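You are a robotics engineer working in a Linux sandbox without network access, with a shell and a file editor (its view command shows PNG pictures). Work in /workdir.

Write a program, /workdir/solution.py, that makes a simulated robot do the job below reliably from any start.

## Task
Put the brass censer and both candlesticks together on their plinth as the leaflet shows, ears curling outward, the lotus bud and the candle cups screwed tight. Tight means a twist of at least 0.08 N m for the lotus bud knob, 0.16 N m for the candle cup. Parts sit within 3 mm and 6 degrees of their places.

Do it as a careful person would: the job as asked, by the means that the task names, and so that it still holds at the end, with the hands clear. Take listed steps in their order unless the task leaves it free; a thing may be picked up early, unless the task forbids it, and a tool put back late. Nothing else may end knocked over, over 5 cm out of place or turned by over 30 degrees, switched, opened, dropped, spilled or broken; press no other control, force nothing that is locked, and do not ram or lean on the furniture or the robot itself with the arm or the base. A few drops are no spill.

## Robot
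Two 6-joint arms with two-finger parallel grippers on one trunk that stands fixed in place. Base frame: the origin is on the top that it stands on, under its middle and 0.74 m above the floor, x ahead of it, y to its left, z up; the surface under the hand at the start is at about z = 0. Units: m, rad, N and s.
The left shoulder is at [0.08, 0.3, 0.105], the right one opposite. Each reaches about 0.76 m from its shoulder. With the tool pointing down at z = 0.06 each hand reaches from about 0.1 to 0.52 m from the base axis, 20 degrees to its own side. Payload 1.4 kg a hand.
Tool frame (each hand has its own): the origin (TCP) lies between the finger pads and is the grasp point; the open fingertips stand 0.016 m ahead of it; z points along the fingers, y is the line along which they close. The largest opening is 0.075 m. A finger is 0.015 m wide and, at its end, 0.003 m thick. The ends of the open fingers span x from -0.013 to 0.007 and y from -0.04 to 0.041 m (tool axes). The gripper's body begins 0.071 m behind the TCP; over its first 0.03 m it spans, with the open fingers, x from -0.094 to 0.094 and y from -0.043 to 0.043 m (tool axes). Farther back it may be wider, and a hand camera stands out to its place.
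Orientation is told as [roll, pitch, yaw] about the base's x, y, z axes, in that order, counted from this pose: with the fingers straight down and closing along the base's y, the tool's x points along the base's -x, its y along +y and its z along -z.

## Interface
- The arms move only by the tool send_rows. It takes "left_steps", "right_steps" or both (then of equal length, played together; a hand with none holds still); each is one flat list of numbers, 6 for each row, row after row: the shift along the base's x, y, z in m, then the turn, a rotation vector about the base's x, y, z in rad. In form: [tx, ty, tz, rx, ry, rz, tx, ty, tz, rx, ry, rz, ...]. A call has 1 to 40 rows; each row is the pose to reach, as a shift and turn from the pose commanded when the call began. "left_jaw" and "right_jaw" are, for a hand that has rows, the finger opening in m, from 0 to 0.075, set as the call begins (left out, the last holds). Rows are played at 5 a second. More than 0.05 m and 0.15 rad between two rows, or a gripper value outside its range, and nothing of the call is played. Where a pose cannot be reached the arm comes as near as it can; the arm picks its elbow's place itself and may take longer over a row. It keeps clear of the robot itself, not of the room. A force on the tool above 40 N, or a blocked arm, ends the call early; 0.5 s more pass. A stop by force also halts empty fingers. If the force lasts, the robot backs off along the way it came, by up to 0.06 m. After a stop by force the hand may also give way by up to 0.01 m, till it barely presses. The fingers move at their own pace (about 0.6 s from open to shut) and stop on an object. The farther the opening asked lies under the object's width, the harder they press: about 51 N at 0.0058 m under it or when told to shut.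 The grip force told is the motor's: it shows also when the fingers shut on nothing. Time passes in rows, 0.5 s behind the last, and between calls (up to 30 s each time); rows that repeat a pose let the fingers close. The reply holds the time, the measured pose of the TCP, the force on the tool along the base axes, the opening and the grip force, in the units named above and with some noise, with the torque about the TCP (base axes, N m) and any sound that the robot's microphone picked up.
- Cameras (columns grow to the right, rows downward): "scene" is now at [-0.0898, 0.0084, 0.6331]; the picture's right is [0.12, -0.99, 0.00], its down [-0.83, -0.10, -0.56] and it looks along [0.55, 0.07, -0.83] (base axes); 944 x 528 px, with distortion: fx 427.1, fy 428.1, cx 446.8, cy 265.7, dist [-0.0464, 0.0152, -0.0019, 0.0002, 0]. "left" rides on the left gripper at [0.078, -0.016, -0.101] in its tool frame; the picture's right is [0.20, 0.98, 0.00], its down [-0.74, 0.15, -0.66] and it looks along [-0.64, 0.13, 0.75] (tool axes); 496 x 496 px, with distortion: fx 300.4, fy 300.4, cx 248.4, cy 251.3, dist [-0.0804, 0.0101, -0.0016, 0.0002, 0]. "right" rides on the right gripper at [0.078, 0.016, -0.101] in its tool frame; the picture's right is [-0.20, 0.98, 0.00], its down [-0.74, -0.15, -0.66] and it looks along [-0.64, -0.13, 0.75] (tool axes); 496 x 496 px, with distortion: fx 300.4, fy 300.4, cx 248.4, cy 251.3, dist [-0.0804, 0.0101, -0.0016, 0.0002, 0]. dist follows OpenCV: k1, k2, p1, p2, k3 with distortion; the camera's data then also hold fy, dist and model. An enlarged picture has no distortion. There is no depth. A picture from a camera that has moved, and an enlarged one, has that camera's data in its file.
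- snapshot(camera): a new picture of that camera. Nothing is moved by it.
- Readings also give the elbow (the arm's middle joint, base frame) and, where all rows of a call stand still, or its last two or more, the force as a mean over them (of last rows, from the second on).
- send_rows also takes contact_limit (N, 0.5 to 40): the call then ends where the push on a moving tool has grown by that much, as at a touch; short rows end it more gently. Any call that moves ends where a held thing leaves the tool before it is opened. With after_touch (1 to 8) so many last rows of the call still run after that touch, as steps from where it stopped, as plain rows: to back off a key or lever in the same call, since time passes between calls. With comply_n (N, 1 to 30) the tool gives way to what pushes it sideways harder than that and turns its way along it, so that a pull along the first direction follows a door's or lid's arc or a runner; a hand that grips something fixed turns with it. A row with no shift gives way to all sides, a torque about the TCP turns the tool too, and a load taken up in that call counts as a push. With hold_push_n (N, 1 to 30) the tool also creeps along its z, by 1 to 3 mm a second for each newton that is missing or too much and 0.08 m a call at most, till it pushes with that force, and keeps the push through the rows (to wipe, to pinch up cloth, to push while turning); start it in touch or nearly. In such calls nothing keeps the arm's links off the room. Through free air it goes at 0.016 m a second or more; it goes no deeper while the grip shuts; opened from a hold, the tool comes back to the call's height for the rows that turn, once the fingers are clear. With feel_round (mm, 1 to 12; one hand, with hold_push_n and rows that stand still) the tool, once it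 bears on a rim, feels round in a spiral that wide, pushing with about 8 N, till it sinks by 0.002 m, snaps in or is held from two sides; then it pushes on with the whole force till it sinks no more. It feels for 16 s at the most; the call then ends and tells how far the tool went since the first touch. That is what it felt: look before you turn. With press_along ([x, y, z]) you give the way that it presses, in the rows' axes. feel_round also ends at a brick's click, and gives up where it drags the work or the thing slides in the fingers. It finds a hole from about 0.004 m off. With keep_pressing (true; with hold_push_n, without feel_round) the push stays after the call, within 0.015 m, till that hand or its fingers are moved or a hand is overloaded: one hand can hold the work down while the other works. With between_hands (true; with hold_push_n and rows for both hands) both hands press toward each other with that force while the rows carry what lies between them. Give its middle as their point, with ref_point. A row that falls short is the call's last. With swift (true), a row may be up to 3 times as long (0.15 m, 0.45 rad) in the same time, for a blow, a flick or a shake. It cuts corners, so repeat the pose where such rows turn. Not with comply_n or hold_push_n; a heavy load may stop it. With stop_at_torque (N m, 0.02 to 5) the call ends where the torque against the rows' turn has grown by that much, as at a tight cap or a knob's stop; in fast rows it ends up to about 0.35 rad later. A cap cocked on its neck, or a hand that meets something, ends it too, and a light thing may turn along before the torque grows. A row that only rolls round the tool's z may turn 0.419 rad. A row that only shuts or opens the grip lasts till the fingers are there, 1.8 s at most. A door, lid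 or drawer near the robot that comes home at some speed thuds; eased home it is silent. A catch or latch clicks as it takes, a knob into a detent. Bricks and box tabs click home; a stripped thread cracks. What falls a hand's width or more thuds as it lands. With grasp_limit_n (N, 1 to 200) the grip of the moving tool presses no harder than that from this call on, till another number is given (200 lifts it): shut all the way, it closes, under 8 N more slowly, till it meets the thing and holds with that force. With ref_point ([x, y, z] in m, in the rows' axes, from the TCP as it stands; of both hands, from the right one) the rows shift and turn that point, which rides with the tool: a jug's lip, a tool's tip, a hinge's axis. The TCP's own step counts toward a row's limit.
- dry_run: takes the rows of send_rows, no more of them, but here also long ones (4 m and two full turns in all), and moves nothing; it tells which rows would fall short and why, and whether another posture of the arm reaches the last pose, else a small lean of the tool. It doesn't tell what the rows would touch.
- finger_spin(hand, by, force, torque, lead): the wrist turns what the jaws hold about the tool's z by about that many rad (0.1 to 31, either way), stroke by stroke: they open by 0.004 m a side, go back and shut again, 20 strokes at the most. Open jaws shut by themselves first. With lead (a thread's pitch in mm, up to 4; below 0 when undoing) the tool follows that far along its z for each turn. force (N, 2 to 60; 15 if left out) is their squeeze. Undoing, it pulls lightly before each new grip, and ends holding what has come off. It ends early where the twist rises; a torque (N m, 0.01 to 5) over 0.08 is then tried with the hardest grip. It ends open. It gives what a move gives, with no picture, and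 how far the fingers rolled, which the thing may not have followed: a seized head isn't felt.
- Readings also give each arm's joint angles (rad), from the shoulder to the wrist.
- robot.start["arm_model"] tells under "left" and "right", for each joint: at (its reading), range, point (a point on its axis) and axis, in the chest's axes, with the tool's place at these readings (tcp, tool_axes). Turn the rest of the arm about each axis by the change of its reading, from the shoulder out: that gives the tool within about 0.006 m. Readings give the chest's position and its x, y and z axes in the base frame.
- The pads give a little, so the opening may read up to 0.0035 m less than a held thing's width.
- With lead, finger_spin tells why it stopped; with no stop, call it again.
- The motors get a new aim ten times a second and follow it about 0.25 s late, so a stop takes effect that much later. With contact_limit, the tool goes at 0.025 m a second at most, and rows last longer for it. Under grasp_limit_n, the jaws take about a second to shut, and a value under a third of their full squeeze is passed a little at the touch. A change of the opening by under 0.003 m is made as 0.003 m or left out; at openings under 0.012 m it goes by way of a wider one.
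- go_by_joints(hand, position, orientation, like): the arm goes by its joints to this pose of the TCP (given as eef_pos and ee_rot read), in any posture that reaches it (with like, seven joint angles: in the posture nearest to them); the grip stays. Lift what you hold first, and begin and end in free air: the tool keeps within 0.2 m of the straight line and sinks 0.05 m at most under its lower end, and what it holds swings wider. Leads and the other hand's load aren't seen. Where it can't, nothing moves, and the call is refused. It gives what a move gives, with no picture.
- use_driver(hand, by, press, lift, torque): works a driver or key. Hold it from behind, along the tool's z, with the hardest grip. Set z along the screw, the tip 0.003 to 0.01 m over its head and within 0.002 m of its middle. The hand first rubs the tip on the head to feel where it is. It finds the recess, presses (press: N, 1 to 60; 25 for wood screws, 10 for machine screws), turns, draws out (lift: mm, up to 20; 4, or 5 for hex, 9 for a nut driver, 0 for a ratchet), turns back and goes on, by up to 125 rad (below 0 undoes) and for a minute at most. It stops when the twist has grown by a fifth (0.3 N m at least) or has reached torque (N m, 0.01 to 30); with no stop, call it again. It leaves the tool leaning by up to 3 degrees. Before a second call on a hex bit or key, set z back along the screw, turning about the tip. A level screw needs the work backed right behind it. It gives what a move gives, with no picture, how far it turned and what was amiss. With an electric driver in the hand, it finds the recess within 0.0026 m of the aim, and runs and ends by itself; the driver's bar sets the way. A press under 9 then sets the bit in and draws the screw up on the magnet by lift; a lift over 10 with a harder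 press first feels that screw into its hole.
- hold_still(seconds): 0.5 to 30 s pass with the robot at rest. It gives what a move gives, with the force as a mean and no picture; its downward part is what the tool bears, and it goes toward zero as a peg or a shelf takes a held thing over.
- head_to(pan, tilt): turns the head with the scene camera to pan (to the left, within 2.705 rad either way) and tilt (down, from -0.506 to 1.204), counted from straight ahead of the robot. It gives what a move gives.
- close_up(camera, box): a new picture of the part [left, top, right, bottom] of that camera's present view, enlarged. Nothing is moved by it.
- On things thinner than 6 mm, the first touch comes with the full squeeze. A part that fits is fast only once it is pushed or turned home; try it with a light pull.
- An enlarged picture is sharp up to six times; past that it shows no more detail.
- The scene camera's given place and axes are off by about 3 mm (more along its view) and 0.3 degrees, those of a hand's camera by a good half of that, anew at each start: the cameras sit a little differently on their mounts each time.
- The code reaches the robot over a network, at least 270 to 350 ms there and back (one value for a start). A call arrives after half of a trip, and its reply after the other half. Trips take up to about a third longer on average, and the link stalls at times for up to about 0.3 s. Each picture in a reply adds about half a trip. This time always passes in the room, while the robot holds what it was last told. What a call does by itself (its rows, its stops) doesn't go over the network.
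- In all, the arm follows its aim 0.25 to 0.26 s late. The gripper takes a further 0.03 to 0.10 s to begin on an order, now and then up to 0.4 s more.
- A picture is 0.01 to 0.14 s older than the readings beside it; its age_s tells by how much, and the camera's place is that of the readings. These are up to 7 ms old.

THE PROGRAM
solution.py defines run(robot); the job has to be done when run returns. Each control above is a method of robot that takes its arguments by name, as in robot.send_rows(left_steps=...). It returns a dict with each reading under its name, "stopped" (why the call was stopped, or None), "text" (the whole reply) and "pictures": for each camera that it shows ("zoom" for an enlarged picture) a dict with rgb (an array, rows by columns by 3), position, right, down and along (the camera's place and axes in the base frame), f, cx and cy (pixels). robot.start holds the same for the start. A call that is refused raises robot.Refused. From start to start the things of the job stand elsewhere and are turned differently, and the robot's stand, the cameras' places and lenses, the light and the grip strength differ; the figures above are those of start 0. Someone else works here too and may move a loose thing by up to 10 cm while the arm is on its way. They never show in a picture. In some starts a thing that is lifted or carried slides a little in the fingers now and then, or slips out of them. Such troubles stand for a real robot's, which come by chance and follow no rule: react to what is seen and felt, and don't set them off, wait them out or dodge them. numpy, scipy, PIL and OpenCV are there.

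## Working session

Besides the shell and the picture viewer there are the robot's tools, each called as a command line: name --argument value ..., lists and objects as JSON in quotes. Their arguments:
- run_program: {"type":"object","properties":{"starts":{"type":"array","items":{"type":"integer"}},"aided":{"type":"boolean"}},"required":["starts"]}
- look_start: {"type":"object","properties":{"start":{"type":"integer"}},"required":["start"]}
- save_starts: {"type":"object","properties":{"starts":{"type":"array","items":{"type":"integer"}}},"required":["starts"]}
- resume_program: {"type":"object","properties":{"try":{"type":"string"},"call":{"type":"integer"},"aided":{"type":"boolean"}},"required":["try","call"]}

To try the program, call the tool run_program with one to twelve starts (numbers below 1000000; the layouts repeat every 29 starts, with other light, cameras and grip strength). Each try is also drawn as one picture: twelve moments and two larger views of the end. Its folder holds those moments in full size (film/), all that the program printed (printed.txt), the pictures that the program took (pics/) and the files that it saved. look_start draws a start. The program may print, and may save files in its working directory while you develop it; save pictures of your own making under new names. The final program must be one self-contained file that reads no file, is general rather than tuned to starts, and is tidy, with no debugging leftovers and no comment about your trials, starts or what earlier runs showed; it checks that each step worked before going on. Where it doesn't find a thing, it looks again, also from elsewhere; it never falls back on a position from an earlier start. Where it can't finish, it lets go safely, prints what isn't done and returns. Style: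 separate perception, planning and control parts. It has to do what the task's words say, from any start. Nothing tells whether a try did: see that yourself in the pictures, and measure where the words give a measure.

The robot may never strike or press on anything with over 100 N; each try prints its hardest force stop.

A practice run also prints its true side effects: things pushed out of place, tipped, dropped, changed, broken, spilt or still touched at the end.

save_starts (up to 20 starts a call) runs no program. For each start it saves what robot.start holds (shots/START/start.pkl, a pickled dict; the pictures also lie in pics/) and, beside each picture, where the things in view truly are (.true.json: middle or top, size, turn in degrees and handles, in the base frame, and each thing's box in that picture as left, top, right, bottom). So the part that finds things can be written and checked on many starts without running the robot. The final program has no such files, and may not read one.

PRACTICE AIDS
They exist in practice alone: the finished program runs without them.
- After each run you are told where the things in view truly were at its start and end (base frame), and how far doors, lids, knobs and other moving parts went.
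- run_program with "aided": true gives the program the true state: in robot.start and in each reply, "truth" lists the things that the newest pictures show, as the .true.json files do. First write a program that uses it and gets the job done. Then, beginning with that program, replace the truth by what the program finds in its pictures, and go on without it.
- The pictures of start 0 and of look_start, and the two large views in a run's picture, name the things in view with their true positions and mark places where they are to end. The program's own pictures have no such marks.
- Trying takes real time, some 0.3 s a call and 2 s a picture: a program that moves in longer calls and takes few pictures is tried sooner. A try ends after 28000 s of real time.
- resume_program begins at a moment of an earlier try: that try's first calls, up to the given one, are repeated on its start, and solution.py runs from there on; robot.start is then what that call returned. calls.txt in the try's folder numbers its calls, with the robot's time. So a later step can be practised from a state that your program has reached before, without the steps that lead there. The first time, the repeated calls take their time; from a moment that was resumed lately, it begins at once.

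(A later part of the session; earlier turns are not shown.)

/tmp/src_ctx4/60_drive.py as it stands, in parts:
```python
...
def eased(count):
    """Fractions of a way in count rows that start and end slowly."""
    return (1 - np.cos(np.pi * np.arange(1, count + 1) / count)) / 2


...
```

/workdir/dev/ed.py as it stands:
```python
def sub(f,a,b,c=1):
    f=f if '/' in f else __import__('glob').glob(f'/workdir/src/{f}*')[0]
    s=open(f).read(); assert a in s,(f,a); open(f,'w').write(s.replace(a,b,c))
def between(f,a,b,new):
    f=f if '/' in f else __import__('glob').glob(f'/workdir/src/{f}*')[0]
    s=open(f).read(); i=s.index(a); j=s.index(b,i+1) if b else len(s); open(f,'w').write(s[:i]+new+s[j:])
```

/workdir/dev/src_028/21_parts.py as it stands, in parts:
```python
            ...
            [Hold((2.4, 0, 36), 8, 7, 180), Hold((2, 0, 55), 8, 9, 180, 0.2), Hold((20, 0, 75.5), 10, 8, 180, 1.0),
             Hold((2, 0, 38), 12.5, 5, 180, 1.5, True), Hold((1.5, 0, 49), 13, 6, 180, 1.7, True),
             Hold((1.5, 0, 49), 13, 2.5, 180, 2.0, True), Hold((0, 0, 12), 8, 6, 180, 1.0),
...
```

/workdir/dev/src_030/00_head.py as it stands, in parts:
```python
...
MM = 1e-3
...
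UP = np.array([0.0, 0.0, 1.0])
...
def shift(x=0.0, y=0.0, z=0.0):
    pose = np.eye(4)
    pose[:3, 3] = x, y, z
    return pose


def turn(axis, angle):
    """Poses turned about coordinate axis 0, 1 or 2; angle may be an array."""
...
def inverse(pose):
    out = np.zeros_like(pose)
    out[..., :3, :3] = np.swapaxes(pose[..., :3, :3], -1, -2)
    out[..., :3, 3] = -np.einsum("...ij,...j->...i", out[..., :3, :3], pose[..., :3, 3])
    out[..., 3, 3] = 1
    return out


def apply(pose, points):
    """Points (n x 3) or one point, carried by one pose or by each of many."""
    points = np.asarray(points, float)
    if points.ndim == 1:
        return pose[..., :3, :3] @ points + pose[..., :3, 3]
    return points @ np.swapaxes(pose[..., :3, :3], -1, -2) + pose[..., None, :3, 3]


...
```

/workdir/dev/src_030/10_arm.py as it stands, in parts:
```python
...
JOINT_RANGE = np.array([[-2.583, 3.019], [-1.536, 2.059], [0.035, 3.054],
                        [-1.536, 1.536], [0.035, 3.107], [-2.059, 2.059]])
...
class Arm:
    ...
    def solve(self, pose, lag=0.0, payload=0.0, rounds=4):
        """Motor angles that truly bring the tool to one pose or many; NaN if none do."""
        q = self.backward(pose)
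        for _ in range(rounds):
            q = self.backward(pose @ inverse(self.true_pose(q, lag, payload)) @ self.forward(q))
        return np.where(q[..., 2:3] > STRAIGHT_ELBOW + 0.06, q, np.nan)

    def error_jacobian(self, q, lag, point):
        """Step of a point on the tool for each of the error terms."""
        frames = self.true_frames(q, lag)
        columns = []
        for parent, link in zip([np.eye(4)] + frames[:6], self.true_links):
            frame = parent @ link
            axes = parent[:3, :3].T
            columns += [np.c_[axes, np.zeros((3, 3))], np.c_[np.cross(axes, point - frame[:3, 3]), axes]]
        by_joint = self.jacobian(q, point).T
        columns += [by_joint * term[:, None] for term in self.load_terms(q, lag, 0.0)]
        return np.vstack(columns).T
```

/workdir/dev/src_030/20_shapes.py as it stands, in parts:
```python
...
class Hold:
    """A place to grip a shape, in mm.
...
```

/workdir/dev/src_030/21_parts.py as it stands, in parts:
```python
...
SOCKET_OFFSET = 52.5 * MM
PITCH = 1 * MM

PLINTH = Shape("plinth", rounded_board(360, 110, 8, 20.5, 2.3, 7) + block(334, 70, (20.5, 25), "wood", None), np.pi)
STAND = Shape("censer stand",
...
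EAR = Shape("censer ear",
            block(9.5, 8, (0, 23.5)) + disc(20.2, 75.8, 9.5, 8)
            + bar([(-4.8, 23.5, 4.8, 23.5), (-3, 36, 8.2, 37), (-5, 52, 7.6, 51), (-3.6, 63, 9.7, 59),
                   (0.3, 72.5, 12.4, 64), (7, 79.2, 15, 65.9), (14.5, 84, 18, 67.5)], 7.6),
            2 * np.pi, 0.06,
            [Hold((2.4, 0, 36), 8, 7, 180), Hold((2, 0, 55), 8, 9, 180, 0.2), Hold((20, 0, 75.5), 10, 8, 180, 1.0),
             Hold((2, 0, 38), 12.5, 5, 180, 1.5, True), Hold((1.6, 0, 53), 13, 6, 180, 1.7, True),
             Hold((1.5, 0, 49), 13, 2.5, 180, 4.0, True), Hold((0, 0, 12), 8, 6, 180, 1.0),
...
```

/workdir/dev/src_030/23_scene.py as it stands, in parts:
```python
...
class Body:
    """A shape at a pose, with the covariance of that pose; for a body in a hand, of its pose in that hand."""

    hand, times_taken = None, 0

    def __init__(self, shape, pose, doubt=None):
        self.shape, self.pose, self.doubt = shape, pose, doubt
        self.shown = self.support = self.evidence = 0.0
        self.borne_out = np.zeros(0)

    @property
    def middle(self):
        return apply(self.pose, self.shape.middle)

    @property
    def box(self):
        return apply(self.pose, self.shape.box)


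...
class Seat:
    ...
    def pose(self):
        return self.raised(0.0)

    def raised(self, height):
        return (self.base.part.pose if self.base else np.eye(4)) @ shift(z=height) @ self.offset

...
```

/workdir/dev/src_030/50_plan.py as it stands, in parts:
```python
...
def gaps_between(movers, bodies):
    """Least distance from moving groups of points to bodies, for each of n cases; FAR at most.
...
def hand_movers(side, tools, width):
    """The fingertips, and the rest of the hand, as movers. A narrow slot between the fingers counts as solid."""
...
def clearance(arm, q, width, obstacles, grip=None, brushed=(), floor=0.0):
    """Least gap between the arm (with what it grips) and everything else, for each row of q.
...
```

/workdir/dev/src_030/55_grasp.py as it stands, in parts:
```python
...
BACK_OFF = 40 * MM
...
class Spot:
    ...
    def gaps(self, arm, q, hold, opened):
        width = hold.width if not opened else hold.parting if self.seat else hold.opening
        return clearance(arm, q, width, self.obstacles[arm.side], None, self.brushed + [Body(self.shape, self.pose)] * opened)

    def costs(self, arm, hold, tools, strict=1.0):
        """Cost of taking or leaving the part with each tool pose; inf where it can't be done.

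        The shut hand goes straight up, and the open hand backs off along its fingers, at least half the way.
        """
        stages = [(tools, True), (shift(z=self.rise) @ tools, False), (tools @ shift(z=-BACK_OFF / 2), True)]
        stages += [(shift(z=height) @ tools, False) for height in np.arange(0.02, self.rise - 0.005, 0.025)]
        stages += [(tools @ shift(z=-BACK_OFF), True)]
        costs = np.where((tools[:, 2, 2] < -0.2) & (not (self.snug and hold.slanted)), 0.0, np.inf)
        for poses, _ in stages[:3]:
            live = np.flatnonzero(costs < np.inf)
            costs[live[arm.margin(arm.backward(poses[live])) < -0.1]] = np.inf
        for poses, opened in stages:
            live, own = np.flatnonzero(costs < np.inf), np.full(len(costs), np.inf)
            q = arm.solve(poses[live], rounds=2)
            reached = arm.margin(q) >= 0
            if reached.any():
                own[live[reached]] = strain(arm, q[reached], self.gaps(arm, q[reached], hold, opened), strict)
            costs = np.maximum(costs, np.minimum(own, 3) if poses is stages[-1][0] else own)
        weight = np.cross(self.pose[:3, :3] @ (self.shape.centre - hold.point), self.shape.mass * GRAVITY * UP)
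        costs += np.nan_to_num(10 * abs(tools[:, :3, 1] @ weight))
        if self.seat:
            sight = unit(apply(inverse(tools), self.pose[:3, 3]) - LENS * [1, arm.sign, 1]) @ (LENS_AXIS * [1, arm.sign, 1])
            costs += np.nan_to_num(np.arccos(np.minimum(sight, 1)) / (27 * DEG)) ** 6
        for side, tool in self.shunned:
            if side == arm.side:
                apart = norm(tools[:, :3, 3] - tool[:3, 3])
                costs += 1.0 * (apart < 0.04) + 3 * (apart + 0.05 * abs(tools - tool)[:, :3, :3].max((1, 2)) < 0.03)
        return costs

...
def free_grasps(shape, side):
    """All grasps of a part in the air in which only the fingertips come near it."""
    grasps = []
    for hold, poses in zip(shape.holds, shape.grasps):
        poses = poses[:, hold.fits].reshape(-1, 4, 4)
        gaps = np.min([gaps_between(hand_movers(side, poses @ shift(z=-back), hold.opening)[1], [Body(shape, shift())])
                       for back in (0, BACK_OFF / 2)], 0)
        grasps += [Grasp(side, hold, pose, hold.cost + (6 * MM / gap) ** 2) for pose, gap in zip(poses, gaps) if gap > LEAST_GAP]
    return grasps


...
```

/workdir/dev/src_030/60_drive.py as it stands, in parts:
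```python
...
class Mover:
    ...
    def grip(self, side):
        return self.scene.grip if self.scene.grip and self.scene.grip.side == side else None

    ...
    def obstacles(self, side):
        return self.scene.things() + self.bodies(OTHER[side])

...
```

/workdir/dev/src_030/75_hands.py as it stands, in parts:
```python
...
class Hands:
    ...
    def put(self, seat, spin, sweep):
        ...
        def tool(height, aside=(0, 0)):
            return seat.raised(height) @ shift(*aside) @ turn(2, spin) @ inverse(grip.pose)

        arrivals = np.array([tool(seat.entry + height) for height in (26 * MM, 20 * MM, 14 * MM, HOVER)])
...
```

```bash
cd /workdir && cat src/60_drive.py
```

```text
# =============================================================================
# Control: talking to the robot
# =============================================================================

def line_between(start, end, speed):
    """Poses along a straight way, about speed (m) apart; the last step is a short one."""
    step = difference(end, start)
    count = int(max(norm(step[:3]) / speed, norm(step[3:]) / min(6 * speed, 0.1))) + 1
    shares = np.r_[(np.arange(count) + 0.6) / count, 1.0]
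    return np.array([nudge(start, share * step) for share in shares])


def step_sizes(poses):
    """Length and angle of each step in a row of poses."""
    spins = Rotation.from_matrix(poses[1:, :3, :3] @ np.swapaxes(poses[:-1, :3, :3], 1, 2))
    return norm(np.diff(poses[:, :3, 3], axis=0)), spins.magnitude()


class Driver:
    """Keeps the robot's readings and commands, moves its hands, and takes its pictures.

    A hand's payload is what its motors' aims are set to bear, in kg; a negative one presses down.
    Its trim is added to the aims, and its correction to the calibrated pose; both are learnt on the spot.
    """

    BACKLASH = 0.0026
    FRICTION = np.array([3, 4, 4, 4, 3, 3]) * 1e-3
    FRESH_DOUBT, DRIFT = spread(1.1, 1.1, 1.1, 0.2, 0.2, 0.2), spread(0.4, 0.4, 0.4, 0.06, 0.06, 0.06)

    def __init__(self, robot):
        self.robot = robot
        self.rig = Rig(robot.start)
        self.arms = self.rig.arms
        self.readings = robot.start
        self.q = {side: self.read_angles(side) for side in SIDES}
        self.command = dict(self.q)
        self.lag = dict.fromkeys(SIDES, 0.0)
        self.payload = dict.fromkeys(SIDES, 0.0)
        self.load_point = {side: np.zeros(3) for side in SIDES}
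        self.trim, self.trim_doubt, self.correction, self.doubt = {}, {}, {}, {}
        for side in SIDES:
            self.start_afresh(side)
        self.lenses = dict(robot.start["pictures"])

    def start_afresh(self, side):
        self.trim[side], self.trim_doubt[side] = np.zeros(6), 1.0
        self.correction[side], self.doubt[side] = np.eye(4), self.FRESH_DOUBT

    def adopt(self, views):
        """Corrects the hands' poses by their cameras' fitted ones."""
        for view in views:
            if view.camera != "scene":
                self.correction[view.camera] = view.pose @ inverse(self.rig.camera_pose(view, self.payload[view.camera]))
                self.doubt[view.camera] = view.doubt

    def read_angles(self, side):
        spin = Rotation.from_euler("xyz", self.readings[side + "_ee_rot"]).as_matrix()
        return self.arms[side].angles_at(make_pose(spin, self.readings[side + "_eef_pos"]) @ FINGERS_DOWN,
                                         np.delete(self.readings[side + "_joint angles"], 2))

    def frames(self, side):
        """Where the arm's joints and its tool truly are."""
        return self.correction[side] @ self.arms[side].true_frames(self.q[side], self.lag[side], self.payload[side])

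    def pose(self, side):
        return self.frames(side)[6]

    def width(self, side):
        return self.readings[side + "_width"]

    def call(self, name, passed=None, **arguments):
        try:
            reply = getattr(self.robot, name)(**arguments)
        except self.robot.Refused as refusal:
            raise Trouble(f"the robot refused {name}: {refusal}") from refusal
        if "left_eef_pos" in reply:
            self.readings = reply
            for side in SIDES:
                self.note_angles(side, self.read_angles(side), (passed or {}).get(side, []))
        return reply

    def note_angles(self, side, q, passed=()):
        """Keeps new motor angles, and follows the first joint through its backlash."""
        turns = [angle for angle in passed if abs(angle - q[0]) > 0.02]
        for step in np.diff([self.q[side][0], *turns, q[0]]):
            self.lag[side] = float(np.clip(self.lag[side] - step / self.BACKLASH, -1, 1))
        self.q[side] = q

    def play(self, side, path, jaw=None, **options):
        """Plays rows of motor aims. Returns why they were stopped, if they were."""
        arm, corners = self.arms[side], np.r_[[self.command[side]], path]
        lengths, angles = step_sizes(arm.forward(corners))
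        counts = np.maximum(lengths / 0.044, angles / 0.138).astype(int) + 1
        path = np.concatenate([np.linspace(a, b, n + 1)[1:] for a, b, n in zip(corners, corners[1:], counts)])
        if jaw is not None:
            options[side + "_jaw"] = float(jaw)
        for rows in np.array_split(path, range(40, len(path), 40)):
            origin = arm.forward(self.command[side])
            options[side + "_steps"] = np.ravel([difference(pose, origin) for pose in arm.forward(rows)]).tolist()
            reply = self.call("send_rows", {side: rows[:, 0]}, **options)
            self.command[side] = rows[-1]
            stopped = reply["stopped"] or ("out of reach" if "out of reach" in reply["text"] else None)
            if stopped:
                self.relax(side)
                return stopped
        return None

    def relax(self, side):
        """Sets the robot's command, and the one kept here, to where the arm is."""
        self.payload[side], self.trim[side] = max(self.payload[side], 0.0), np.zeros(6)
        limits = JOINT_RANGE + [0.01, -0.01]
        self.command[side] = np.clip(self.q[side] + self.bearing(side, self.q[side]), *limits.T)
        pose = self.arms[side].forward(self.command[side])
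        angles = Rotation.from_matrix((pose @ FINGERS_DOWN)[:3, :3]).as_euler("xyz")
        with contextlib.suppress(Trouble):
            self.call("go_by_joints", hand=side, position=pose[:3, 3].tolist(), orientation=angles.tolist(),
                      like=np.insert(self.command[side], 2, 0).tolist())

    def bearing(self, side, q, payload=None):
        """The lead of the motors' aims that bears a payload."""
        payload = self.payload[side] if payload is None else payload
        return self.arms[side].lead(q, self.load_point[side], np.multiply.outer(payload, GRAVITY * UP))

    def swing(self, side, waypoints, speed=0.035, jaw=None):
        """Takes the arm along a polyline of joint angles, easing in and out."""
        corners = np.r_[[self.q[side]], np.reshape(waypoints, (-1, 6))]
        dense = np.concatenate([np.linspace(a, b, 12, endpoint=False) for a, b in zip(corners, corners[1:])]
                               + [corners[-1:]])
        lengths, angles = step_sizes(self.arms[side].forward(dense))
        cost = np.r_[0, np.cumsum(np.maximum(lengths / speed, angles / 0.125) + 1e-9)]
        ramp = 0.35 * np.arange(1.0, np.ceil(cost[-1]) + 3)
        pace = np.minimum(1, np.minimum(ramp, ramp[::-1]))
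        q = np.array([np.interp(np.cumsum(pace) / pace.sum() * cost[-1], cost, column) for column in dense.T]).T
        self.start_afresh(side)
        return self.play(side, q + self.bearing(side, q), jaw)

    def trace(self, side, poses, payloads=None, learn=False, **options):
        """Takes the tool through true poses, making up for load, friction and backlash.

        With learn, the miss at the end goes into a running mean that trims later moves.
        """
        arm = self.arms[side]
        payloads = np.broadcast_to(self.payload[side] if payloads is None else payloads, len(poses))
        last, *q = arm.solve(inverse(self.correction[side]) @ np.r_[[self.pose(side)], poses], 0.0,
                             np.r_[self.payload[side], payloads])
        if (arm.margin(np.array(q)) < -0.03).any():
            raise Trouble(f"the {side} arm cannot follow its way")
        senses = [np.zeros(6)]
        for angles in q:
            moved = np.clip(np.nan_to_num(angles - last) / 0.002, -1, 1)
            senses.append(np.clip(senses[-1] + 2 * moved * (abs(moved) > 0.4), -1, 1))
            last = np.where(abs(moved) <= 0.4, last, angles)
        senses, q = np.array(senses[1:]), np.array(q)
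        q[:, 0] += arm.errors[48] * (senses[:, 0] - self.lag[side] * (1 - abs(senses[:, 0])))
        self.trim_doubt[side] += 0.06 + 5 * abs(payloads[-1] - self.payload[side])
        self.payload[side] = float(payloads[-1])
        self.doubt[side] = self.doubt[side] + self.DRIFT * min(1, 0.3 + 30 * norm(poses[-1, :3, 3] - self.pose(side)[:3, 3]))
        stopped = self.play(side, q + self.bearing(side, q, payloads) + self.trim[side] + senses * self.FRICTION,
                            **options)
        if learn and not stopped:
            self.trim_doubt[side] /= 1 + self.trim_doubt[side]
            self.trim[side] = self.trim[side] + self.trim_doubt[side] * (q[-1] - self.q[side])
        return stopped

    def glide(self, side, pose, speed=0.012, learn=True, payload=None, late=False, **options):
        """Takes the tool straight to a true pose, by speed (m) a row at most.

        A new payload is taken up in the first rows, or with late in the last ones.
        """
        poses, old = line_between(self.pose(side), pose, speed), self.payload[side]
        ramp = (len(poses) - 2, len(poses)) if late else (0, min(3, len(poses)))
        payloads = np.interp(np.arange(len(poses)) + 1, ramp, (old, old if payload is None else payload))
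        return self.trace(side, poses, payloads, learn, **options)

    def can_reach(self, side, poses):
        """Whether the robot itself finds that it can take the tool through true poses."""
        arm = self.arms[side]
        q = arm.solve(np.array(poses))
        if (arm.margin(q) < 0).any():
            return False
        rows = [difference(pose, arm.forward(self.command[side])) for pose in arm.forward(q + self.bearing(side, q))]
        return "fall short" not in self.call("dry_run", **{side + "_steps": np.ravel(rows).tolist()})["text"]

    def set_jaw(self, side, width):
        return self.play(side, np.tile(self.command[side], (4, 1)), width)

    def turn_head(self, pan, tilt):
        self.call("head_to", pan=float(pan), tilt=float(tilt))
        return self.snapshot("scene")

    def snapshot(self, camera):
        self.lenses[camera] = self.call("snapshot", camera=camera)["pictures"][camera]
        return self.view_of(self.lenses[camera], camera)

    def view_of(self, picture, camera):
        view = self.rig.view(picture, camera, self.q.get(camera), self.lag.get(camera), self.payload.get(camera))
        if camera != "scene":
            self.note_angles(camera, view.q)
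            view.pose, view.doubt = self.correction[camera] @ view.pose, self.doubt[camera]
        return view

    def wide_view(self, camera):
        """The camera's lens at its present pose, to work out what it would show."""
        view = self.rig.view(self.lenses[camera], camera, self.q.get(camera))
        if camera != "scene":
            view.pose = self.pose(camera) @ self.rig.mounts[camera]
        return view

    def close_up(self, camera, points, border=0.012):
        """An enlarged picture of points with a border (m) around them; None if they are out of view."""
        wide = self.wide_view(camera)
        pixels = wide.pixels(points)
        pixels = pixels[wide.inside(pixels, -40)]
        if not len(pixels):
            return None
        pad = border * wide.scale_at(np.mean(points, 0))
        low, high = pixels.min(0) - pad, pixels.max(0) + pad
        half = np.minimum(np.maximum((high - low) / 2, wide.size.min() / 12), wide.size / 2)
        middle = np.clip((low + high) / 2, half, wide.size - half)
        box = np.round(np.r_[middle - half, middle + half]).astype(int).tolist()
        return self.view_of(self.call("close_up", camera=camera, box=box)["pictures"]["zoom"], camera)


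class Mover:
    """Takes the arms through free air."""

    def __init__(self, driver, scene, rng):
        self.driver, self.scene, self.rng = driver, scene, rng

    def grip(self, side):
        return self.scene.grip if self.scene.grip and self.scene.grip.side == side else None

    def bodies(self, side):
        """An arm as it stands, with the part in its hand."""
        frames, grip = self.driver.frames(side), self.grip(side)
        if grip:
            grip.part.pose = frames[6] @ grip.pose
        return robot_bodies(side, frames, self.driver.width(side)) + ([grip.part] if grip else [])

    def obstacles(self, side):
        return self.scene.things() + self.bodies(OTHER[side])

    def gaps(self, side, q):
        return clearance(self.driver.arms[side], q, self.driver.width(side), self.obstacles(side), self.grip(side))

    def backed_off(self, side, tool):
        """A pose back along the fingers from a tool pose, as far as the joints and the things around allow."""
        arm, shares = self.driver.arms[side], np.array([1, 0.75, 0.5, 0.25, 0])
        ways = tool @ np.array([shift(z=-share * BACK_OFF) for share in shares])
        q = arm.solve(ways)
        roomy = (arm.margin(q) > JOINT_MARGIN) & (self.gaps(side, np.nan_to_num(q)) > 0)
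        return ways[np.argmax(4 * (arm.margin(q) > 0) + 2 * (shares >= 0.5) + roomy)]

    def route(self, side, goal, jaw=0.0):
        """Postures, close together, along a clear way to a goal."""
        start = self.driver.q[side]
        if np.isnan(goal).any():
            raise Trouble(f"the {side} arm does not reach there")
        corners = Router(self.driver.arms[side], start, goal, max(jaw, self.driver.width(side)), self.obstacles(side),
                         self.grip(side), self.scene.floor()).route(self.rng)
        if corners is None:
            self.back_out(side)
            raise Trouble(f"the {side} arm has no clear way")
        return np.concatenate([np.linspace(a, b, 11)[1:] for a, b in zip([start, *corners], corners)])

    def follow(self, side, route, jaw=None):
        grip = self.grip(side)
        self.check(side, self.driver.swing(side, route, 0.028 if grip else 0.038, jaw))

    def check(self, side, stopped=None):
        """Raises Trouble if the gripped part has left its hand, or an arm's move was stopped."""
        grip, let_slip = self.scene.grip, self.grip(side) and "left the tool" in str(stopped)
        if let_slip or (grip and self.driver.width(grip.side) < 0.35 * grip.hold.width):
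            self.scene.forget(grip.part)
            self.driver.payload[grip.side] = 0.0
            raise Trouble(f"the {grip.part.shape.name} slipped out of the fingers")
        if stopped:
            raise Trouble(f"the {side} arm was stopped: {stopped}")

    def back_out(self, side):
        """Frees an arm that stands too close to something, by a short way up and back."""
        q = self.driver.q[side][None]
        postures = waypoints_near(self.driver.arms[side], q, 60, self.rng)
        if self.gaps(side, q)[0] < LEAST_GAP / 2 and len(postures):
            gaps = sum(share * self.gaps(side, q + share * (postures - q)) for share in (0.25, 0.5, 1))
            self.follow(side, postures[gaps.argmax()])

    def travel(self, side, goal, jaw=None):
        if abs(self.driver.q[side] - goal).max() > 0.03:
            self.follow(side, self.route(side, goal, jaw or 0.0), jaw)

    def rise(self, side):
        """Takes a hand up above all parts by a short way."""
        arm, q = self.driver.arms[side], self.driver.q[side]
        if self.driver.pose(side)[2, 3] > 0.21:
            return
        postures = waypoints_between(arm, np.array([q, q]), 200, 0.7, self.rng)
        postures = postures[(arm.forward(postures)[:, 2, 3] > 0.22) & (self.gaps(side, postures) > 0.02)]
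        if len(postures):
            self.travel(side, postures[norm((postures - q) * JOINT_WEIGHTS).argmin()])

    def park(self, side):
        if self.scene.missing():
            self.rise(side)
        self.travel(side, parked(self.driver.arms[side]))
```

```bash
cd /workdir && cat src/00_head.py src/22_hand.py; sed -n '/^class Hold/,$p' src/20_shapes.py
```

```text
"""Assembles the brass altar set (censer and two candlesticks) on its plinth.

The file has five parts: geometry, models of the arms and the parts, perception,
planning, and control with the job itself. Lengths are in m, angles in rad, and
poses are 4x4 matrices in the base frame unless a name says otherwise.
"""
import collections
import contextlib
import copy
import functools
import itertools

import cv2
import numpy as np
import scipy.sparse as sparse
from scipy.linalg import block_diag
from scipy.ndimage import distance_transform_edt, gaussian_filter1d, maximum_filter1d
from scipy.sparse.csgraph import dijkstra
from scipy.spatial import ConvexHull
from scipy.spatial.transform import Rotation

cv2.setNumThreads(1)

MM = 1e-3
DEG = np.pi / 180
SIDES = ("left", "right")
OTHER = {"left": "right", "right": "left"}
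UP = np.array([0.0, 0.0, 1.0])


class Trouble(Exception):
    """A step did not work; the message says what was seen or felt."""


# =============================================================================
# Geometry
# =============================================================================

def shift(x=0.0, y=0.0, z=0.0):
    pose = np.eye(4)
    pose[:3, 3] = x, y, z
    return pose


def turn(axis, angle):
    """Poses turned about coordinate axis 0, 1 or 2; angle may be an array."""
    angle = np.asarray(angle, float)
    pose = np.zeros(angle.shape + (4, 4))
    i, j = (axis + 1) % 3, (axis + 2) % 3
    pose[..., axis, axis] = pose[..., 3, 3] = 1
    pose[..., i, i] = pose[..., j, j] = np.cos(angle)
    pose[..., j, i] = np.sin(angle)
    pose[..., i, j] = -np.sin(angle)
    return pose


def make_pose(rotation, position):
    pose = np.eye(4)
    pose[:3, :3], pose[:3, 3] = rotation, position
    return pose


def inverse(pose):
    out = np.zeros_like(pose)
    out[..., :3, :3] = np.swapaxes(pose[..., :3, :3], -1, -2)
    out[..., :3, 3] = -np.einsum("...ij,...j->...i", out[..., :3, :3], pose[..., :3, 3])
    out[..., 3, 3] = 1
    return out


def apply(pose, points):
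    """Points (n x 3) or one point, carried by one pose or by each of many."""
    points = np.asarray(points, float)
    if points.ndim == 1:
        return pose[..., :3, :3] @ points + pose[..., :3, 3]
    return points @ np.swapaxes(pose[..., :3, :3], -1, -2) + pose[..., None, :3, 3]


def rotation_of(vector):
    return cv2.Rodrigues(np.asarray(vector, float))[0]


def nudge(pose, step):
    """The pose shifted by step[:3] and turned about its own origin by step[3:]."""
    return make_pose(rotation_of(step[3:]) @ pose[:3, :3], pose[:3, 3] + step[:3])


def difference(pose, origin):
    """The step that nudges origin onto pose."""
    spin = Rotation.from_matrix(pose[:3, :3] @ origin[:3, :3].T).as_rotvec()
    return np.r_[pose[:3, 3] - origin[:3, 3], spin]


def norm(vectors):
    return np.linalg.norm(vectors, axis=-1)


def unit(vectors):
    return vectors / np.maximum(norm(vectors), 1e-12)[..., None]


def wrap(angle):
    return (angle + np.pi) % (2 * np.pi) - np.pi


def yaw_of(pose):
    return np.arctan2(pose[1, 0], pose[0, 0])


def lean_of(pose):
    return np.arccos(np.clip(pose[2, 2], -1, 1))


def standing(x, y, z=0.0, yaw=0.0):
    return shift(x, y, z) @ turn(2, yaw)


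FINGERS_DOWN = np.diag([-1.0, 1.0, -1.0, 1.0])


def tool_pose(position, heading, tilt):
    """A tool whose fingers close level and lean from straight down toward heading."""
    return shift(*position) @ turn(2, heading) @ turn(1, -tilt) @ FINGERS_DOWN


def solid(*layers):
    """A convex grey piece from layers of (z, x span, y span) in mm."""
    return [Piece(np.array([(x, y, z) for z, xs, ys in layers for x in xs for y in ys]) * MM, "robot", None)]


def strut(start, end, width):
    """A square bar between two points in mm."""
    along = unit(np.subtract(end, start))
    across = unit(np.cross(along, [0.1, 1, 0.1]))
    spokes = np.array([across, np.cross(along, across)]) * width / 2
    corners = [tip + a * spokes[0] + b * spokes[1] for tip in (start, end) for a in (-1, 1) for b in (-1, 1)]
    return [Piece(np.array(corners) * MM, "robot", None)]


def finger(sign):
    """One finger in the tool's frame with the jaws shut."""
    def out(thickness):
        return 0, sign * thickness
    pieces = (solid((15, (-6, 6.5), out(3)), (-20, (-35, 6.5), out(14)))
              + solid((-20, (-35, 6.5), out(14)), (-41, (-65, 6.5), out(21)))
              + solid((-41, (-65, 6.5), out(21)), (-55, (-98, 6.5), out(27)), (-66, (-98, 6.5), out(27))))
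    return Shape("finger", pieces, gap=5 * MM)


LENS, LENS_AXIS = np.array([78, -16, -101]) * MM, np.array([-0.64, 0.13, 0.75])


def palm(sign):
    """The gripper's body, with the camera on its bracket, in the tool's frame."""
    lens = LENS * [1, sign, 1] / MM
    back = lens - 12 * LENS_AXIS * [1, sign, 1]
    motor = lathe([(30, -200), (30, -95)], "robot", None, 12)[0]
    motor.corners[:, 0] -= HAND_OFFSET
    return Shape("palm", solid((-60, (-100, 7), (-43, 43)), (-95, (-95, 3), (-43, 43))) + [motor]
                 + strut(lens, 2 * back - lens, 24) + strut(back, np.array([-20, 0, -125]), 10), gap=9 * MM)


FINGERS = {sign: finger(sign) for sign in (-1, 1)}
PALMS = {"left": palm(1), "right": palm(-1)}
LIMBS = [Shape(name, sum((block(*spans, "robot", None) for spans in boxes), []), gap=20 * MM) for name, boxes in (
    ("shoulder", [((-35, 52), 80, (-105, 35))]),
    ("upper arm", [(66, 80, (-33, 60)), (60, 54, (60, 215)), (68, 84, (215, 298))]),
    ("forearm", [((-75, 35), 84, (-33, 35)), ((-96, -10), 84, (20, 90)), ((-98, -24), 64, (90, 180)),
                 ((-96, -24), 74, (180, 278))]),
    ("wrist", [((-33, 32), 74, (-32, 108)), ((-97, -33), 66, (38, 106))]))]
MOUNTS = Shape("arm mounts", sum((block((24, 96), (y - 100, y + 100), (0, 60), "robot", None) for y in (-300, 300)), []))


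def hand_bodies(side, tool, width):
    return [Body(FINGERS[sign], tool @ shift(y=sign * width / 2)) for sign in (-1, 1)] + [Body(PALMS[side], tool)]


def robot_bodies(side, frames, width):
    """The bodies of one arm at these joint frames and jaw opening."""
    return hand_bodies(side, frames[6], width) + [Body(shape, frame) for shape, frame in zip(LIMBS, frames)]


class Hold:
    """A place to grip a shape, in mm.

    point lies midway between the two pads, which are width apart. The fingers' ends
    reach depth below it. every is the turn (degrees) between the azimuths that fit.
    give is by how many degrees the pads turn the part as they shut; at a slanted hold that is more.
    The fingers come in at opening, and leave at parting.
    """

    def __init__(self, point, width, depth, every=15, cost=0.0, slanted=False):
        self.point, self.width, self.depth = np.array(point) * MM, width * MM, depth * MM
        self.fits = (np.round(AZIMUTHS / DEG) - 90 * slanted) % every == 0
        self.opening = min(WIDE_OPEN, self.width + 18 * MM)
        self.parting = self.width + 11 * MM if slanted else self.opening
        self.cost, self.slanted, self.give = cost, slanted, 4.0 if slanted else 1.2

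    def tool_pose(self, lean, azimuth):
        """The tool in the shape's frame, leaning from the shape's axis toward azimuth."""
        pad = shift((self.depth - 6 * MM) * np.sin(lean), 0,
                    max(self.depth * np.cos(lean), min(self.depth, 7 * MM)) - FINGER_END)
        return shift(*self.point) @ turn(2, azimuth) @ turn(1, -lean) @ FINGERS_DOWN @ pad

    def tool_poses(self):
        poses = np.array([self.tool_pose(lean, AZIMUTHS) for lean in LEANS])
        poses[:, ~self.fits] = np.nan
        return poses


def bar(rungs, thickness):
    """A flat curved bar from rungs across it, each (x, z, x, z) in mm."""
    return sum((plate(np.reshape([a, b], (4, 2)), thickness) for a, b in zip(rungs, rungs[1:])), [])


def disc(x, z, radius, thickness):
    angles = np.arange(24) * np.pi / 12
    return plate(np.c_[x + radius * np.cos(angles), z + radius * np.sin(angles)], thickness)
```

```bash
cd /workdir && cat /tmp/a2.py; echo -----; cat /tmp/a3.py; echo -----; cat dev/plan_ck.py; echo ----; cat /tmp/v2.py; echo ---; cat dev/ed.py; cat dev/mk.sh
```

```text
exec(open('/workdir/dev/ofl.py').read())
for a in sys.argv[1:]:
    run,ck=a.split(':'); job=restore(run,int(ck)); pl=job.planner; pl.missed=collections.Counter(); pl.shunned=[]
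    print(a,'plinth',job.scene.plinth.part.pose[:3,3],yaw_of(job.scene.plinth.part.pose)/DEG)
    for seat in job.scene.seats:
        if seat.shape is EAR:
            t=pl.target(seat,[seat.part]); print(' seat',seat.pose[:3,3],round(yaw_of(seat.pose)/DEG),'filled' if seat.part else '')
            for side,arm in job.driver.arms.items():
                c=t.table(arm)
                for h in range(len(c)):
                    ok=np.argwhere(np.isfinite(c[h]))
                    if len(ok): print('   ',side,'hold',h,len(ok),[(round(LEANS[l]/DEG),round(AZIMUTHS[z]/DEG),round(float(c[h,l,z]),1)) for l,z in ok][:8])
-----
exec(open('/workdir/dev/ofl.py').read())
a=sys.argv[1]; k=int(sys.argv[2])
run,ck=a.split(':'); job=restore(run,int(ck)); pl=job.planner; pl.missed=collections.Counter(); pl.shunned=[]
seat=[s for s in job.scene.seats if s.shape is EAR][k]; t=pl.target(seat,[seat.part])
for side,arm in job.driver.arms.items():
    for h,hold in enumerate(EAR.holds):
        for z in np.flatnonzero(hold.fits):
            tools=seat.pose@EAR.grasps[h][:,z]; row=[]
            for l,tool in enumerate(tools):
                if tool[2,2]>-0.2: continue
                st=[(tool,True),(shift(z=t.rise)@tool,False),(tool@shift(z=-BACK_OFF/2),True),(tool@shift(z=-BACK_OFF),True)]
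                q=arm.solve(np.array([s[0] for s in st]),rounds=3); m=arm.margin(q)
                if not np.isfinite(q).all() or m[:2].min()<-0.08: continue
                g=[t.gaps(arm,q[i:i+1],hold,st[i][1])[0] for i in range(4)]
                if min(g)<-0.002: continue
                row.append(f"{LEANS[l]/DEG:.0f}:m"+'/'.join(f'{x:.2f}' for x in m)+' g'+'/'.join(f'{x*1000:.0f}' for x in g))
            if row: print(side,'h',h,'az',round(AZIMUTHS[z]/DEG),' | '.join(row))
-----
exec(open('/workdir/dev/ofl.py').read())
def log(*a): pass
def lean_deg(g): return round(np.arccos(-g.pose[2,2])/DEG)
def dry(job,verbose=False):
    sc,pl,ARMS=job.scene,job.planner,job.driver.arms; out=[]; n=0; pl.missed=collections.Counter(); pl.shunned=[]
    while (seats:=sc.pending()) and n<32:
        n+=1; sh=seats[0].shape; nm=sh.name.split()[-1]; t0=time.time()
        def force(seat):
            b=seat.part or next((b for b in sc.loose if b.shape is sh),None) or Body(sh,None); b.pose=seat.pose; sc.fill(seat,b); seat.tight=True
        if seats[0].part: seats[0].tight=True; continue
        if not any(b.shape is sh for b in sc.loose): out.append(nm+'?'); force(seats[0]); continue
        try: m=pl.next_move(seats)
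        except Trouble as e: out.append(nm.upper()+'!take'); force(seats[0]); continue
        g=m.grasp; tag=f"{nm}:{g.side[0]}{lean_deg(g)}/{g.cost:.0f}"
        if m.seat is None: out.append(nm.upper()+'!plan'); force(seats[0]); continue
        sc.forget(m.part); sc.grip=Grip(g.side,m.part,g.hold,inverse(g.pose))
        for k in range(4):
            if sp:=pl.target(m.seat).spin_for(ARMS[g.side],sc.grip): break
            h=pl.handover(sc.grip,m.seat)
            if not h and sh is KNOB:
                m.seat=pl.place_to_rest(sc.grip); tag+='SET'; m.part.times_taken+=1; continue
            if not h: tag+='!HAND'; continue
            g=h.taking; tag+=f">{g.side[0]}{lean_deg(g)}h{sh.holds.index(g.hold)}/{h.cost:.0f}"; sc.grip=Grip(g.side,m.part,g.hold,inverse(g.pose))
        m.part.pose=m.seat.pose@turn(2,sp[0] if sp else 0); sc.fill(m.seat,m.part)
        if m.seat.base is None: tag+='R'
        if m.seat.twist:
            for P,L in((3,10),(16,5)):
                s=pl.stroke(m.seat,P,L); tag+=f"[{s.grasp.side[0]}{(s.begin-s.end)/DEG:.0f}]" if s else '[NONE]'
            m.seat.tight=True
        if time.time()-t0>6: tag+=f'({time.time()-t0:.0f}s)'
        if verbose or g.cost>6 or '[' in tag or 'R' in tag or '>' in tag or '!' in tag: out.append(tag)
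    return ' '.join(out)
def survey_ck(run):
    l=[l for l in open(rundir(run)+'/log.txt') if 'CHECKPOINT' in l and 'survey' in l]
    return restore(os.path.basename(rundir(run)),int(l[0].split()[3])) if l else None
if __name__=='__main__':
    for a in sys.argv[1:]:
        t0=time.time(); job=restore(a.split(':')[0],int(a.split(':')[1])) if ':' in a else survey_ck(a)
        print(a,dry(job) if job else 'no survey',f'{time.time()-t0:.0f}s',flush=True)
----
exec(open('/workdir/dev/ofl.py').read())
run=sys.argv[1]; ims=[]
for a in sys.argv[2:]:
    n,i=(a.split(':')+['0'])[:2]; K=[k for k in fits(run) if k['n']==int(n)]
    k=max(K,key=lambda k:k['support'][0]) if i=='b' else K[int(i)]
    ims+=show_fit(run,k,400)
sheet(ims,400,min(4,len(ims)))
---
def sub(f,a,b,c=1):
    f=f if '/' in f else __import__('glob').glob(f'/workdir/src/{f}*')[0]
    s=open(f).read(); assert a in s,(f,a); open(f,'w').write(s.replace(a,b,c))
def between(f,a,b,new):
    f=f if '/' in f else __import__('glob').glob(f'/workdir/src/{f}*')[0]
    s=open(f).read(); i=s.index(a); j=s.index(b,i+1) if b else len(s); open(f,'w').write(s[:i]+new+s[j:])
#!/bin/bash
cd /workdir; cat src/[0-8]*.py dev/rec.py "$@" > solution.py; python3 -m py_compile solution.py; date
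```

```bash
cd /workdir && cat > /tmp/e1.py <<'EOF'
exec(open('/workdir/dev/ed.py').read())
sub('10','''    def error_jacobian(self''','''    def eased(self, tools, pivot, most):
        """Tool poses, tipped outward about a point by most (rad) or less where the wrist would bend too far."""
        if most <= 0:
            return tools
        q = np.nan_to_num(self.solve(tools, rounds=2))
        upright = shift(*pivot) @ turn(2, q[..., 0] * self.senses[0])
        angles = np.clip((q[..., 3] - JOINT_RANGE[3, 1] + 0.07) / 0.78, 0, most)
        return upright @ turn(1, -angles) @ inverse(upright) @ tools

    def error_jacobian(self''')
sub('21','Hold((1.6, 0, 53), 13, 6, 180, 1.7, True)','Hold((1.5, 0, 49), 13, 6, 180, 1.7, True)')
sub('21','''PITCH = 1 * MM
''','''PITCH = 1 * MM
SWAY = 4.0
''')
sub('23','''    @property
    def done(self):''','''    @property
    def sway(self):
        """How far the part may lean (rad) for each m that it is still to go down."""
        return SWAY if self.base and self.shape is EAR else 0.0

    @property
    def done(self):''')
sub('55','''        return clearance(arm, q, width, self.obstacles[arm.side], None, self.brushed + [Body(self.shape, self.pose)] * opened)
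''','''        own = [Body(self.shape, self.pose)] * opened
        return clearance(arm, q, width, self.obstacles[arm.side] + own * hold.slanted, None, self.brushed + own)

    def stages(self, arm, hold, tools):
        """Tool poses on the way to and from the part, each with whether the hand is open there.

        The shut hand goes straight up, and the open hand backs off along its fingers, in the last stage all the way.
        """
        sway = self.seat.sway if self.seat else 0.0
        heights = np.r_[self.rise, np.arange(0.02, self.rise - 0.005, 0.025), [0.0] * bool(sway)]
        shut = [(arm.eased(shift(z=up) @ tools, self.pose[:3, 3] + up * UP, sway * up), False) for up in heights]
        opened = [(arm.eased(tools @ shift(z=-back), apply(self.pose, hold.point), sway * back), True)
                  for back in (0, BACK_OFF / 2, BACK_OFF)]
        return opened[:2] + shut + opened[2:]
''')
between('55','''        """Cost of taking or leaving the part with each tool pose; inf where it can't be done.
''','''        costs = np.where((tools[:, 2, 2] < -0.2)''','''        """Cost of taking or leaving the part with each tool pose; inf where it can't be done."""
        stages = self.stages(arm, hold, tools)
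''')
sub('55','''        gaps = np.min([gaps_between(hand_movers(side, poses @ shift(z=-back), hold.opening)[1], [Body(shape, shift())])
                       for back in (0, BACK_OFF / 2)], 0)
''','''        hands = [hand_movers(side, poses @ shift(z=-back), hold.opening) for back in (0, BACK_OFF / 2)]
        gaps = np.min([gaps_between(tips * hold.slanted + rest, [Body(shape, shift())]) for tips, rest in hands], 0)
''')
sub('60','''        ways = tool @ np.array([shift(z=-share * BACK_OFF) for share in shares])
''','''        ways = np.array([arm.eased(tool @ shift(z=-back), tool[:3, 3], SWAY * back) for back in shares * BACK_OFF])
''')
sub('75','''            return seat.raised(height) @ shift(*aside) @ turn(2, spin) @ inverse(grip.pose)
''','''            pose = seat.raised(height) @ shift(*aside) @ turn(2, spin)
            return arm.eased(pose @ inverse(grip.pose), pose[:3, 3], seat.sway * height)
''')
EOF
python3 /tmp/e1.py && cat dev/ofl.py | head -40; for r in 030_start83 030_start78 030_start69; do grep -n "CHECKPOINT" runs/$r/log.txt | head -12 | cut -c1-100; done
```

```text
import sys,glob,pickle,time,json,os,functools
sys.path.insert(0,"/workdir/dev")
for f in sorted(glob.glob('/workdir/src/[0-8]*.py')): exec(compile(open(f).read(),f,'exec'))
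from off import load
np.set_printoptions(precision=4,suppress=True,linewidth=220)
_REC=None
def log(*a): print('  LOG',*a)
def keep(*a,**k): pass
def log_fit(*a,**k): pass
def checkpoint_(*a): pass
class Recorder: pass
_src=open('/workdir/dev/rec.py').read(); exec(_src[_src.index('import io'):_src.index('_view_of=')])
def loadall(f):
    o=[]
    with open(f,'rb') as h:
        while True:
            try: o.append(pickle.load(h))
            except (EOFError,pickle.UnpicklingError): return o
def rundir(r):
    return r if '/' in r else sorted(glob.glob(f'/workdir/runs/{r}'))[-1]
@functools.cache
def recs(run): return loadall(rundir(run)+'/rec.pkl')
@functools.cache
def picfiles(run):
    run=rundir(run); rec=recs(run); fs=sorted(glob.glob(run+'/pics/*.png'),key=lambda f:int(os.path.basename(f).split('_')[0]))
    fs=[f for f in fs if not os.path.basename(f).startswith('000_')]; M={};k=0
    for r in rec:
        if r['npic'] and k<len(fs): M[r['n']]=fs[k]
        k+=r['npic']
    return M
@functools.cache
def gains(run):
    return {c:white_balance(View(load(rundir(run)+f'/pics/000_{c}.png'),c)) for c in('scene','left','right')}
def view_at(run,n,camera,pose):
    v=View(load(picfiles(run)[n]),camera,pose); v.rgb=cv2.transform(v.rgb,np.diag(gains(run)[camera])); v.n=n; return v
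@functools.cache
def records(run): return loadall(rundir(run)+'/views.pkl')
def kept(run,n):
    k=[k for k in records(run) if k['tag']!='fit' and k['n']==n][0]; v=view_at(run,n,k['camera'],k['pose']); v.info=k; return v
def shapes(): return {s.name:s for s in list(PARTS)+[PLINTH,EAR_POST,POST]}
28:[98 159s] CHECKPOINT 98 survey
39:[114 180s] CHECKPOINT 114 
54:[139 213s] CHECKPOINT 139 
64:[153 240s] CHECKPOINT 153 
78:[176 270s] CHECKPOINT 176 
88:[190 296s] CHECKPOINT 190 
114:[213 328s] CHECKPOINT 213 
124:[227 353s] CHECKPOINT 227 
142:[254 390s] CHECKPOINT 254 
152:[268 416s] CHECKPOINT 268 
169:[294 452s] CHECKPOINT 294 
179:[308 480s] CHECKPOINT 308 
33:[107 174s] CHECKPOINT 107 survey
44:[123 199s] CHECKPOINT 123 
59:[148 231s] CHECKPOINT 148 
69:[162 258s] CHECKPOINT 162 
83:[185 292s] CHECKPOINT 185 
93:[200 324s] CHECKPOINT 200 
108:[224 357s] CHECKPOINT 224 
118:[238 383s] CHECKPOINT 238 
147:[264 419s] CHECKPOINT 264 
153:[272 438s] CHECKPOINT 272 
165:[290 470s] CHECKPOINT 290 
181:[315 506s] CHECKPOINT 315 
26:[96 152s] CHECKPOINT 96 survey
37:[112 174s] CHECKPOINT 112 
51:[136 204s] CHECKPOINT 136 
61:[150 231s] CHECKPOINT 150 
75:[173 259s] CHECKPOINT 173 
85:[187 282s] CHECKPOINT 187 
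99:[210 311s] CHECKPOINT 210 
115:[224 338s] CHECKPOINT 224 
132:[250 374s] CHECKPOINT 250 
142:[264 395s] CHECKPOINT 264 
165:[291 425s] CHECKPOINT 291 
175:[305 451s] CHECKPOINT 305 
```

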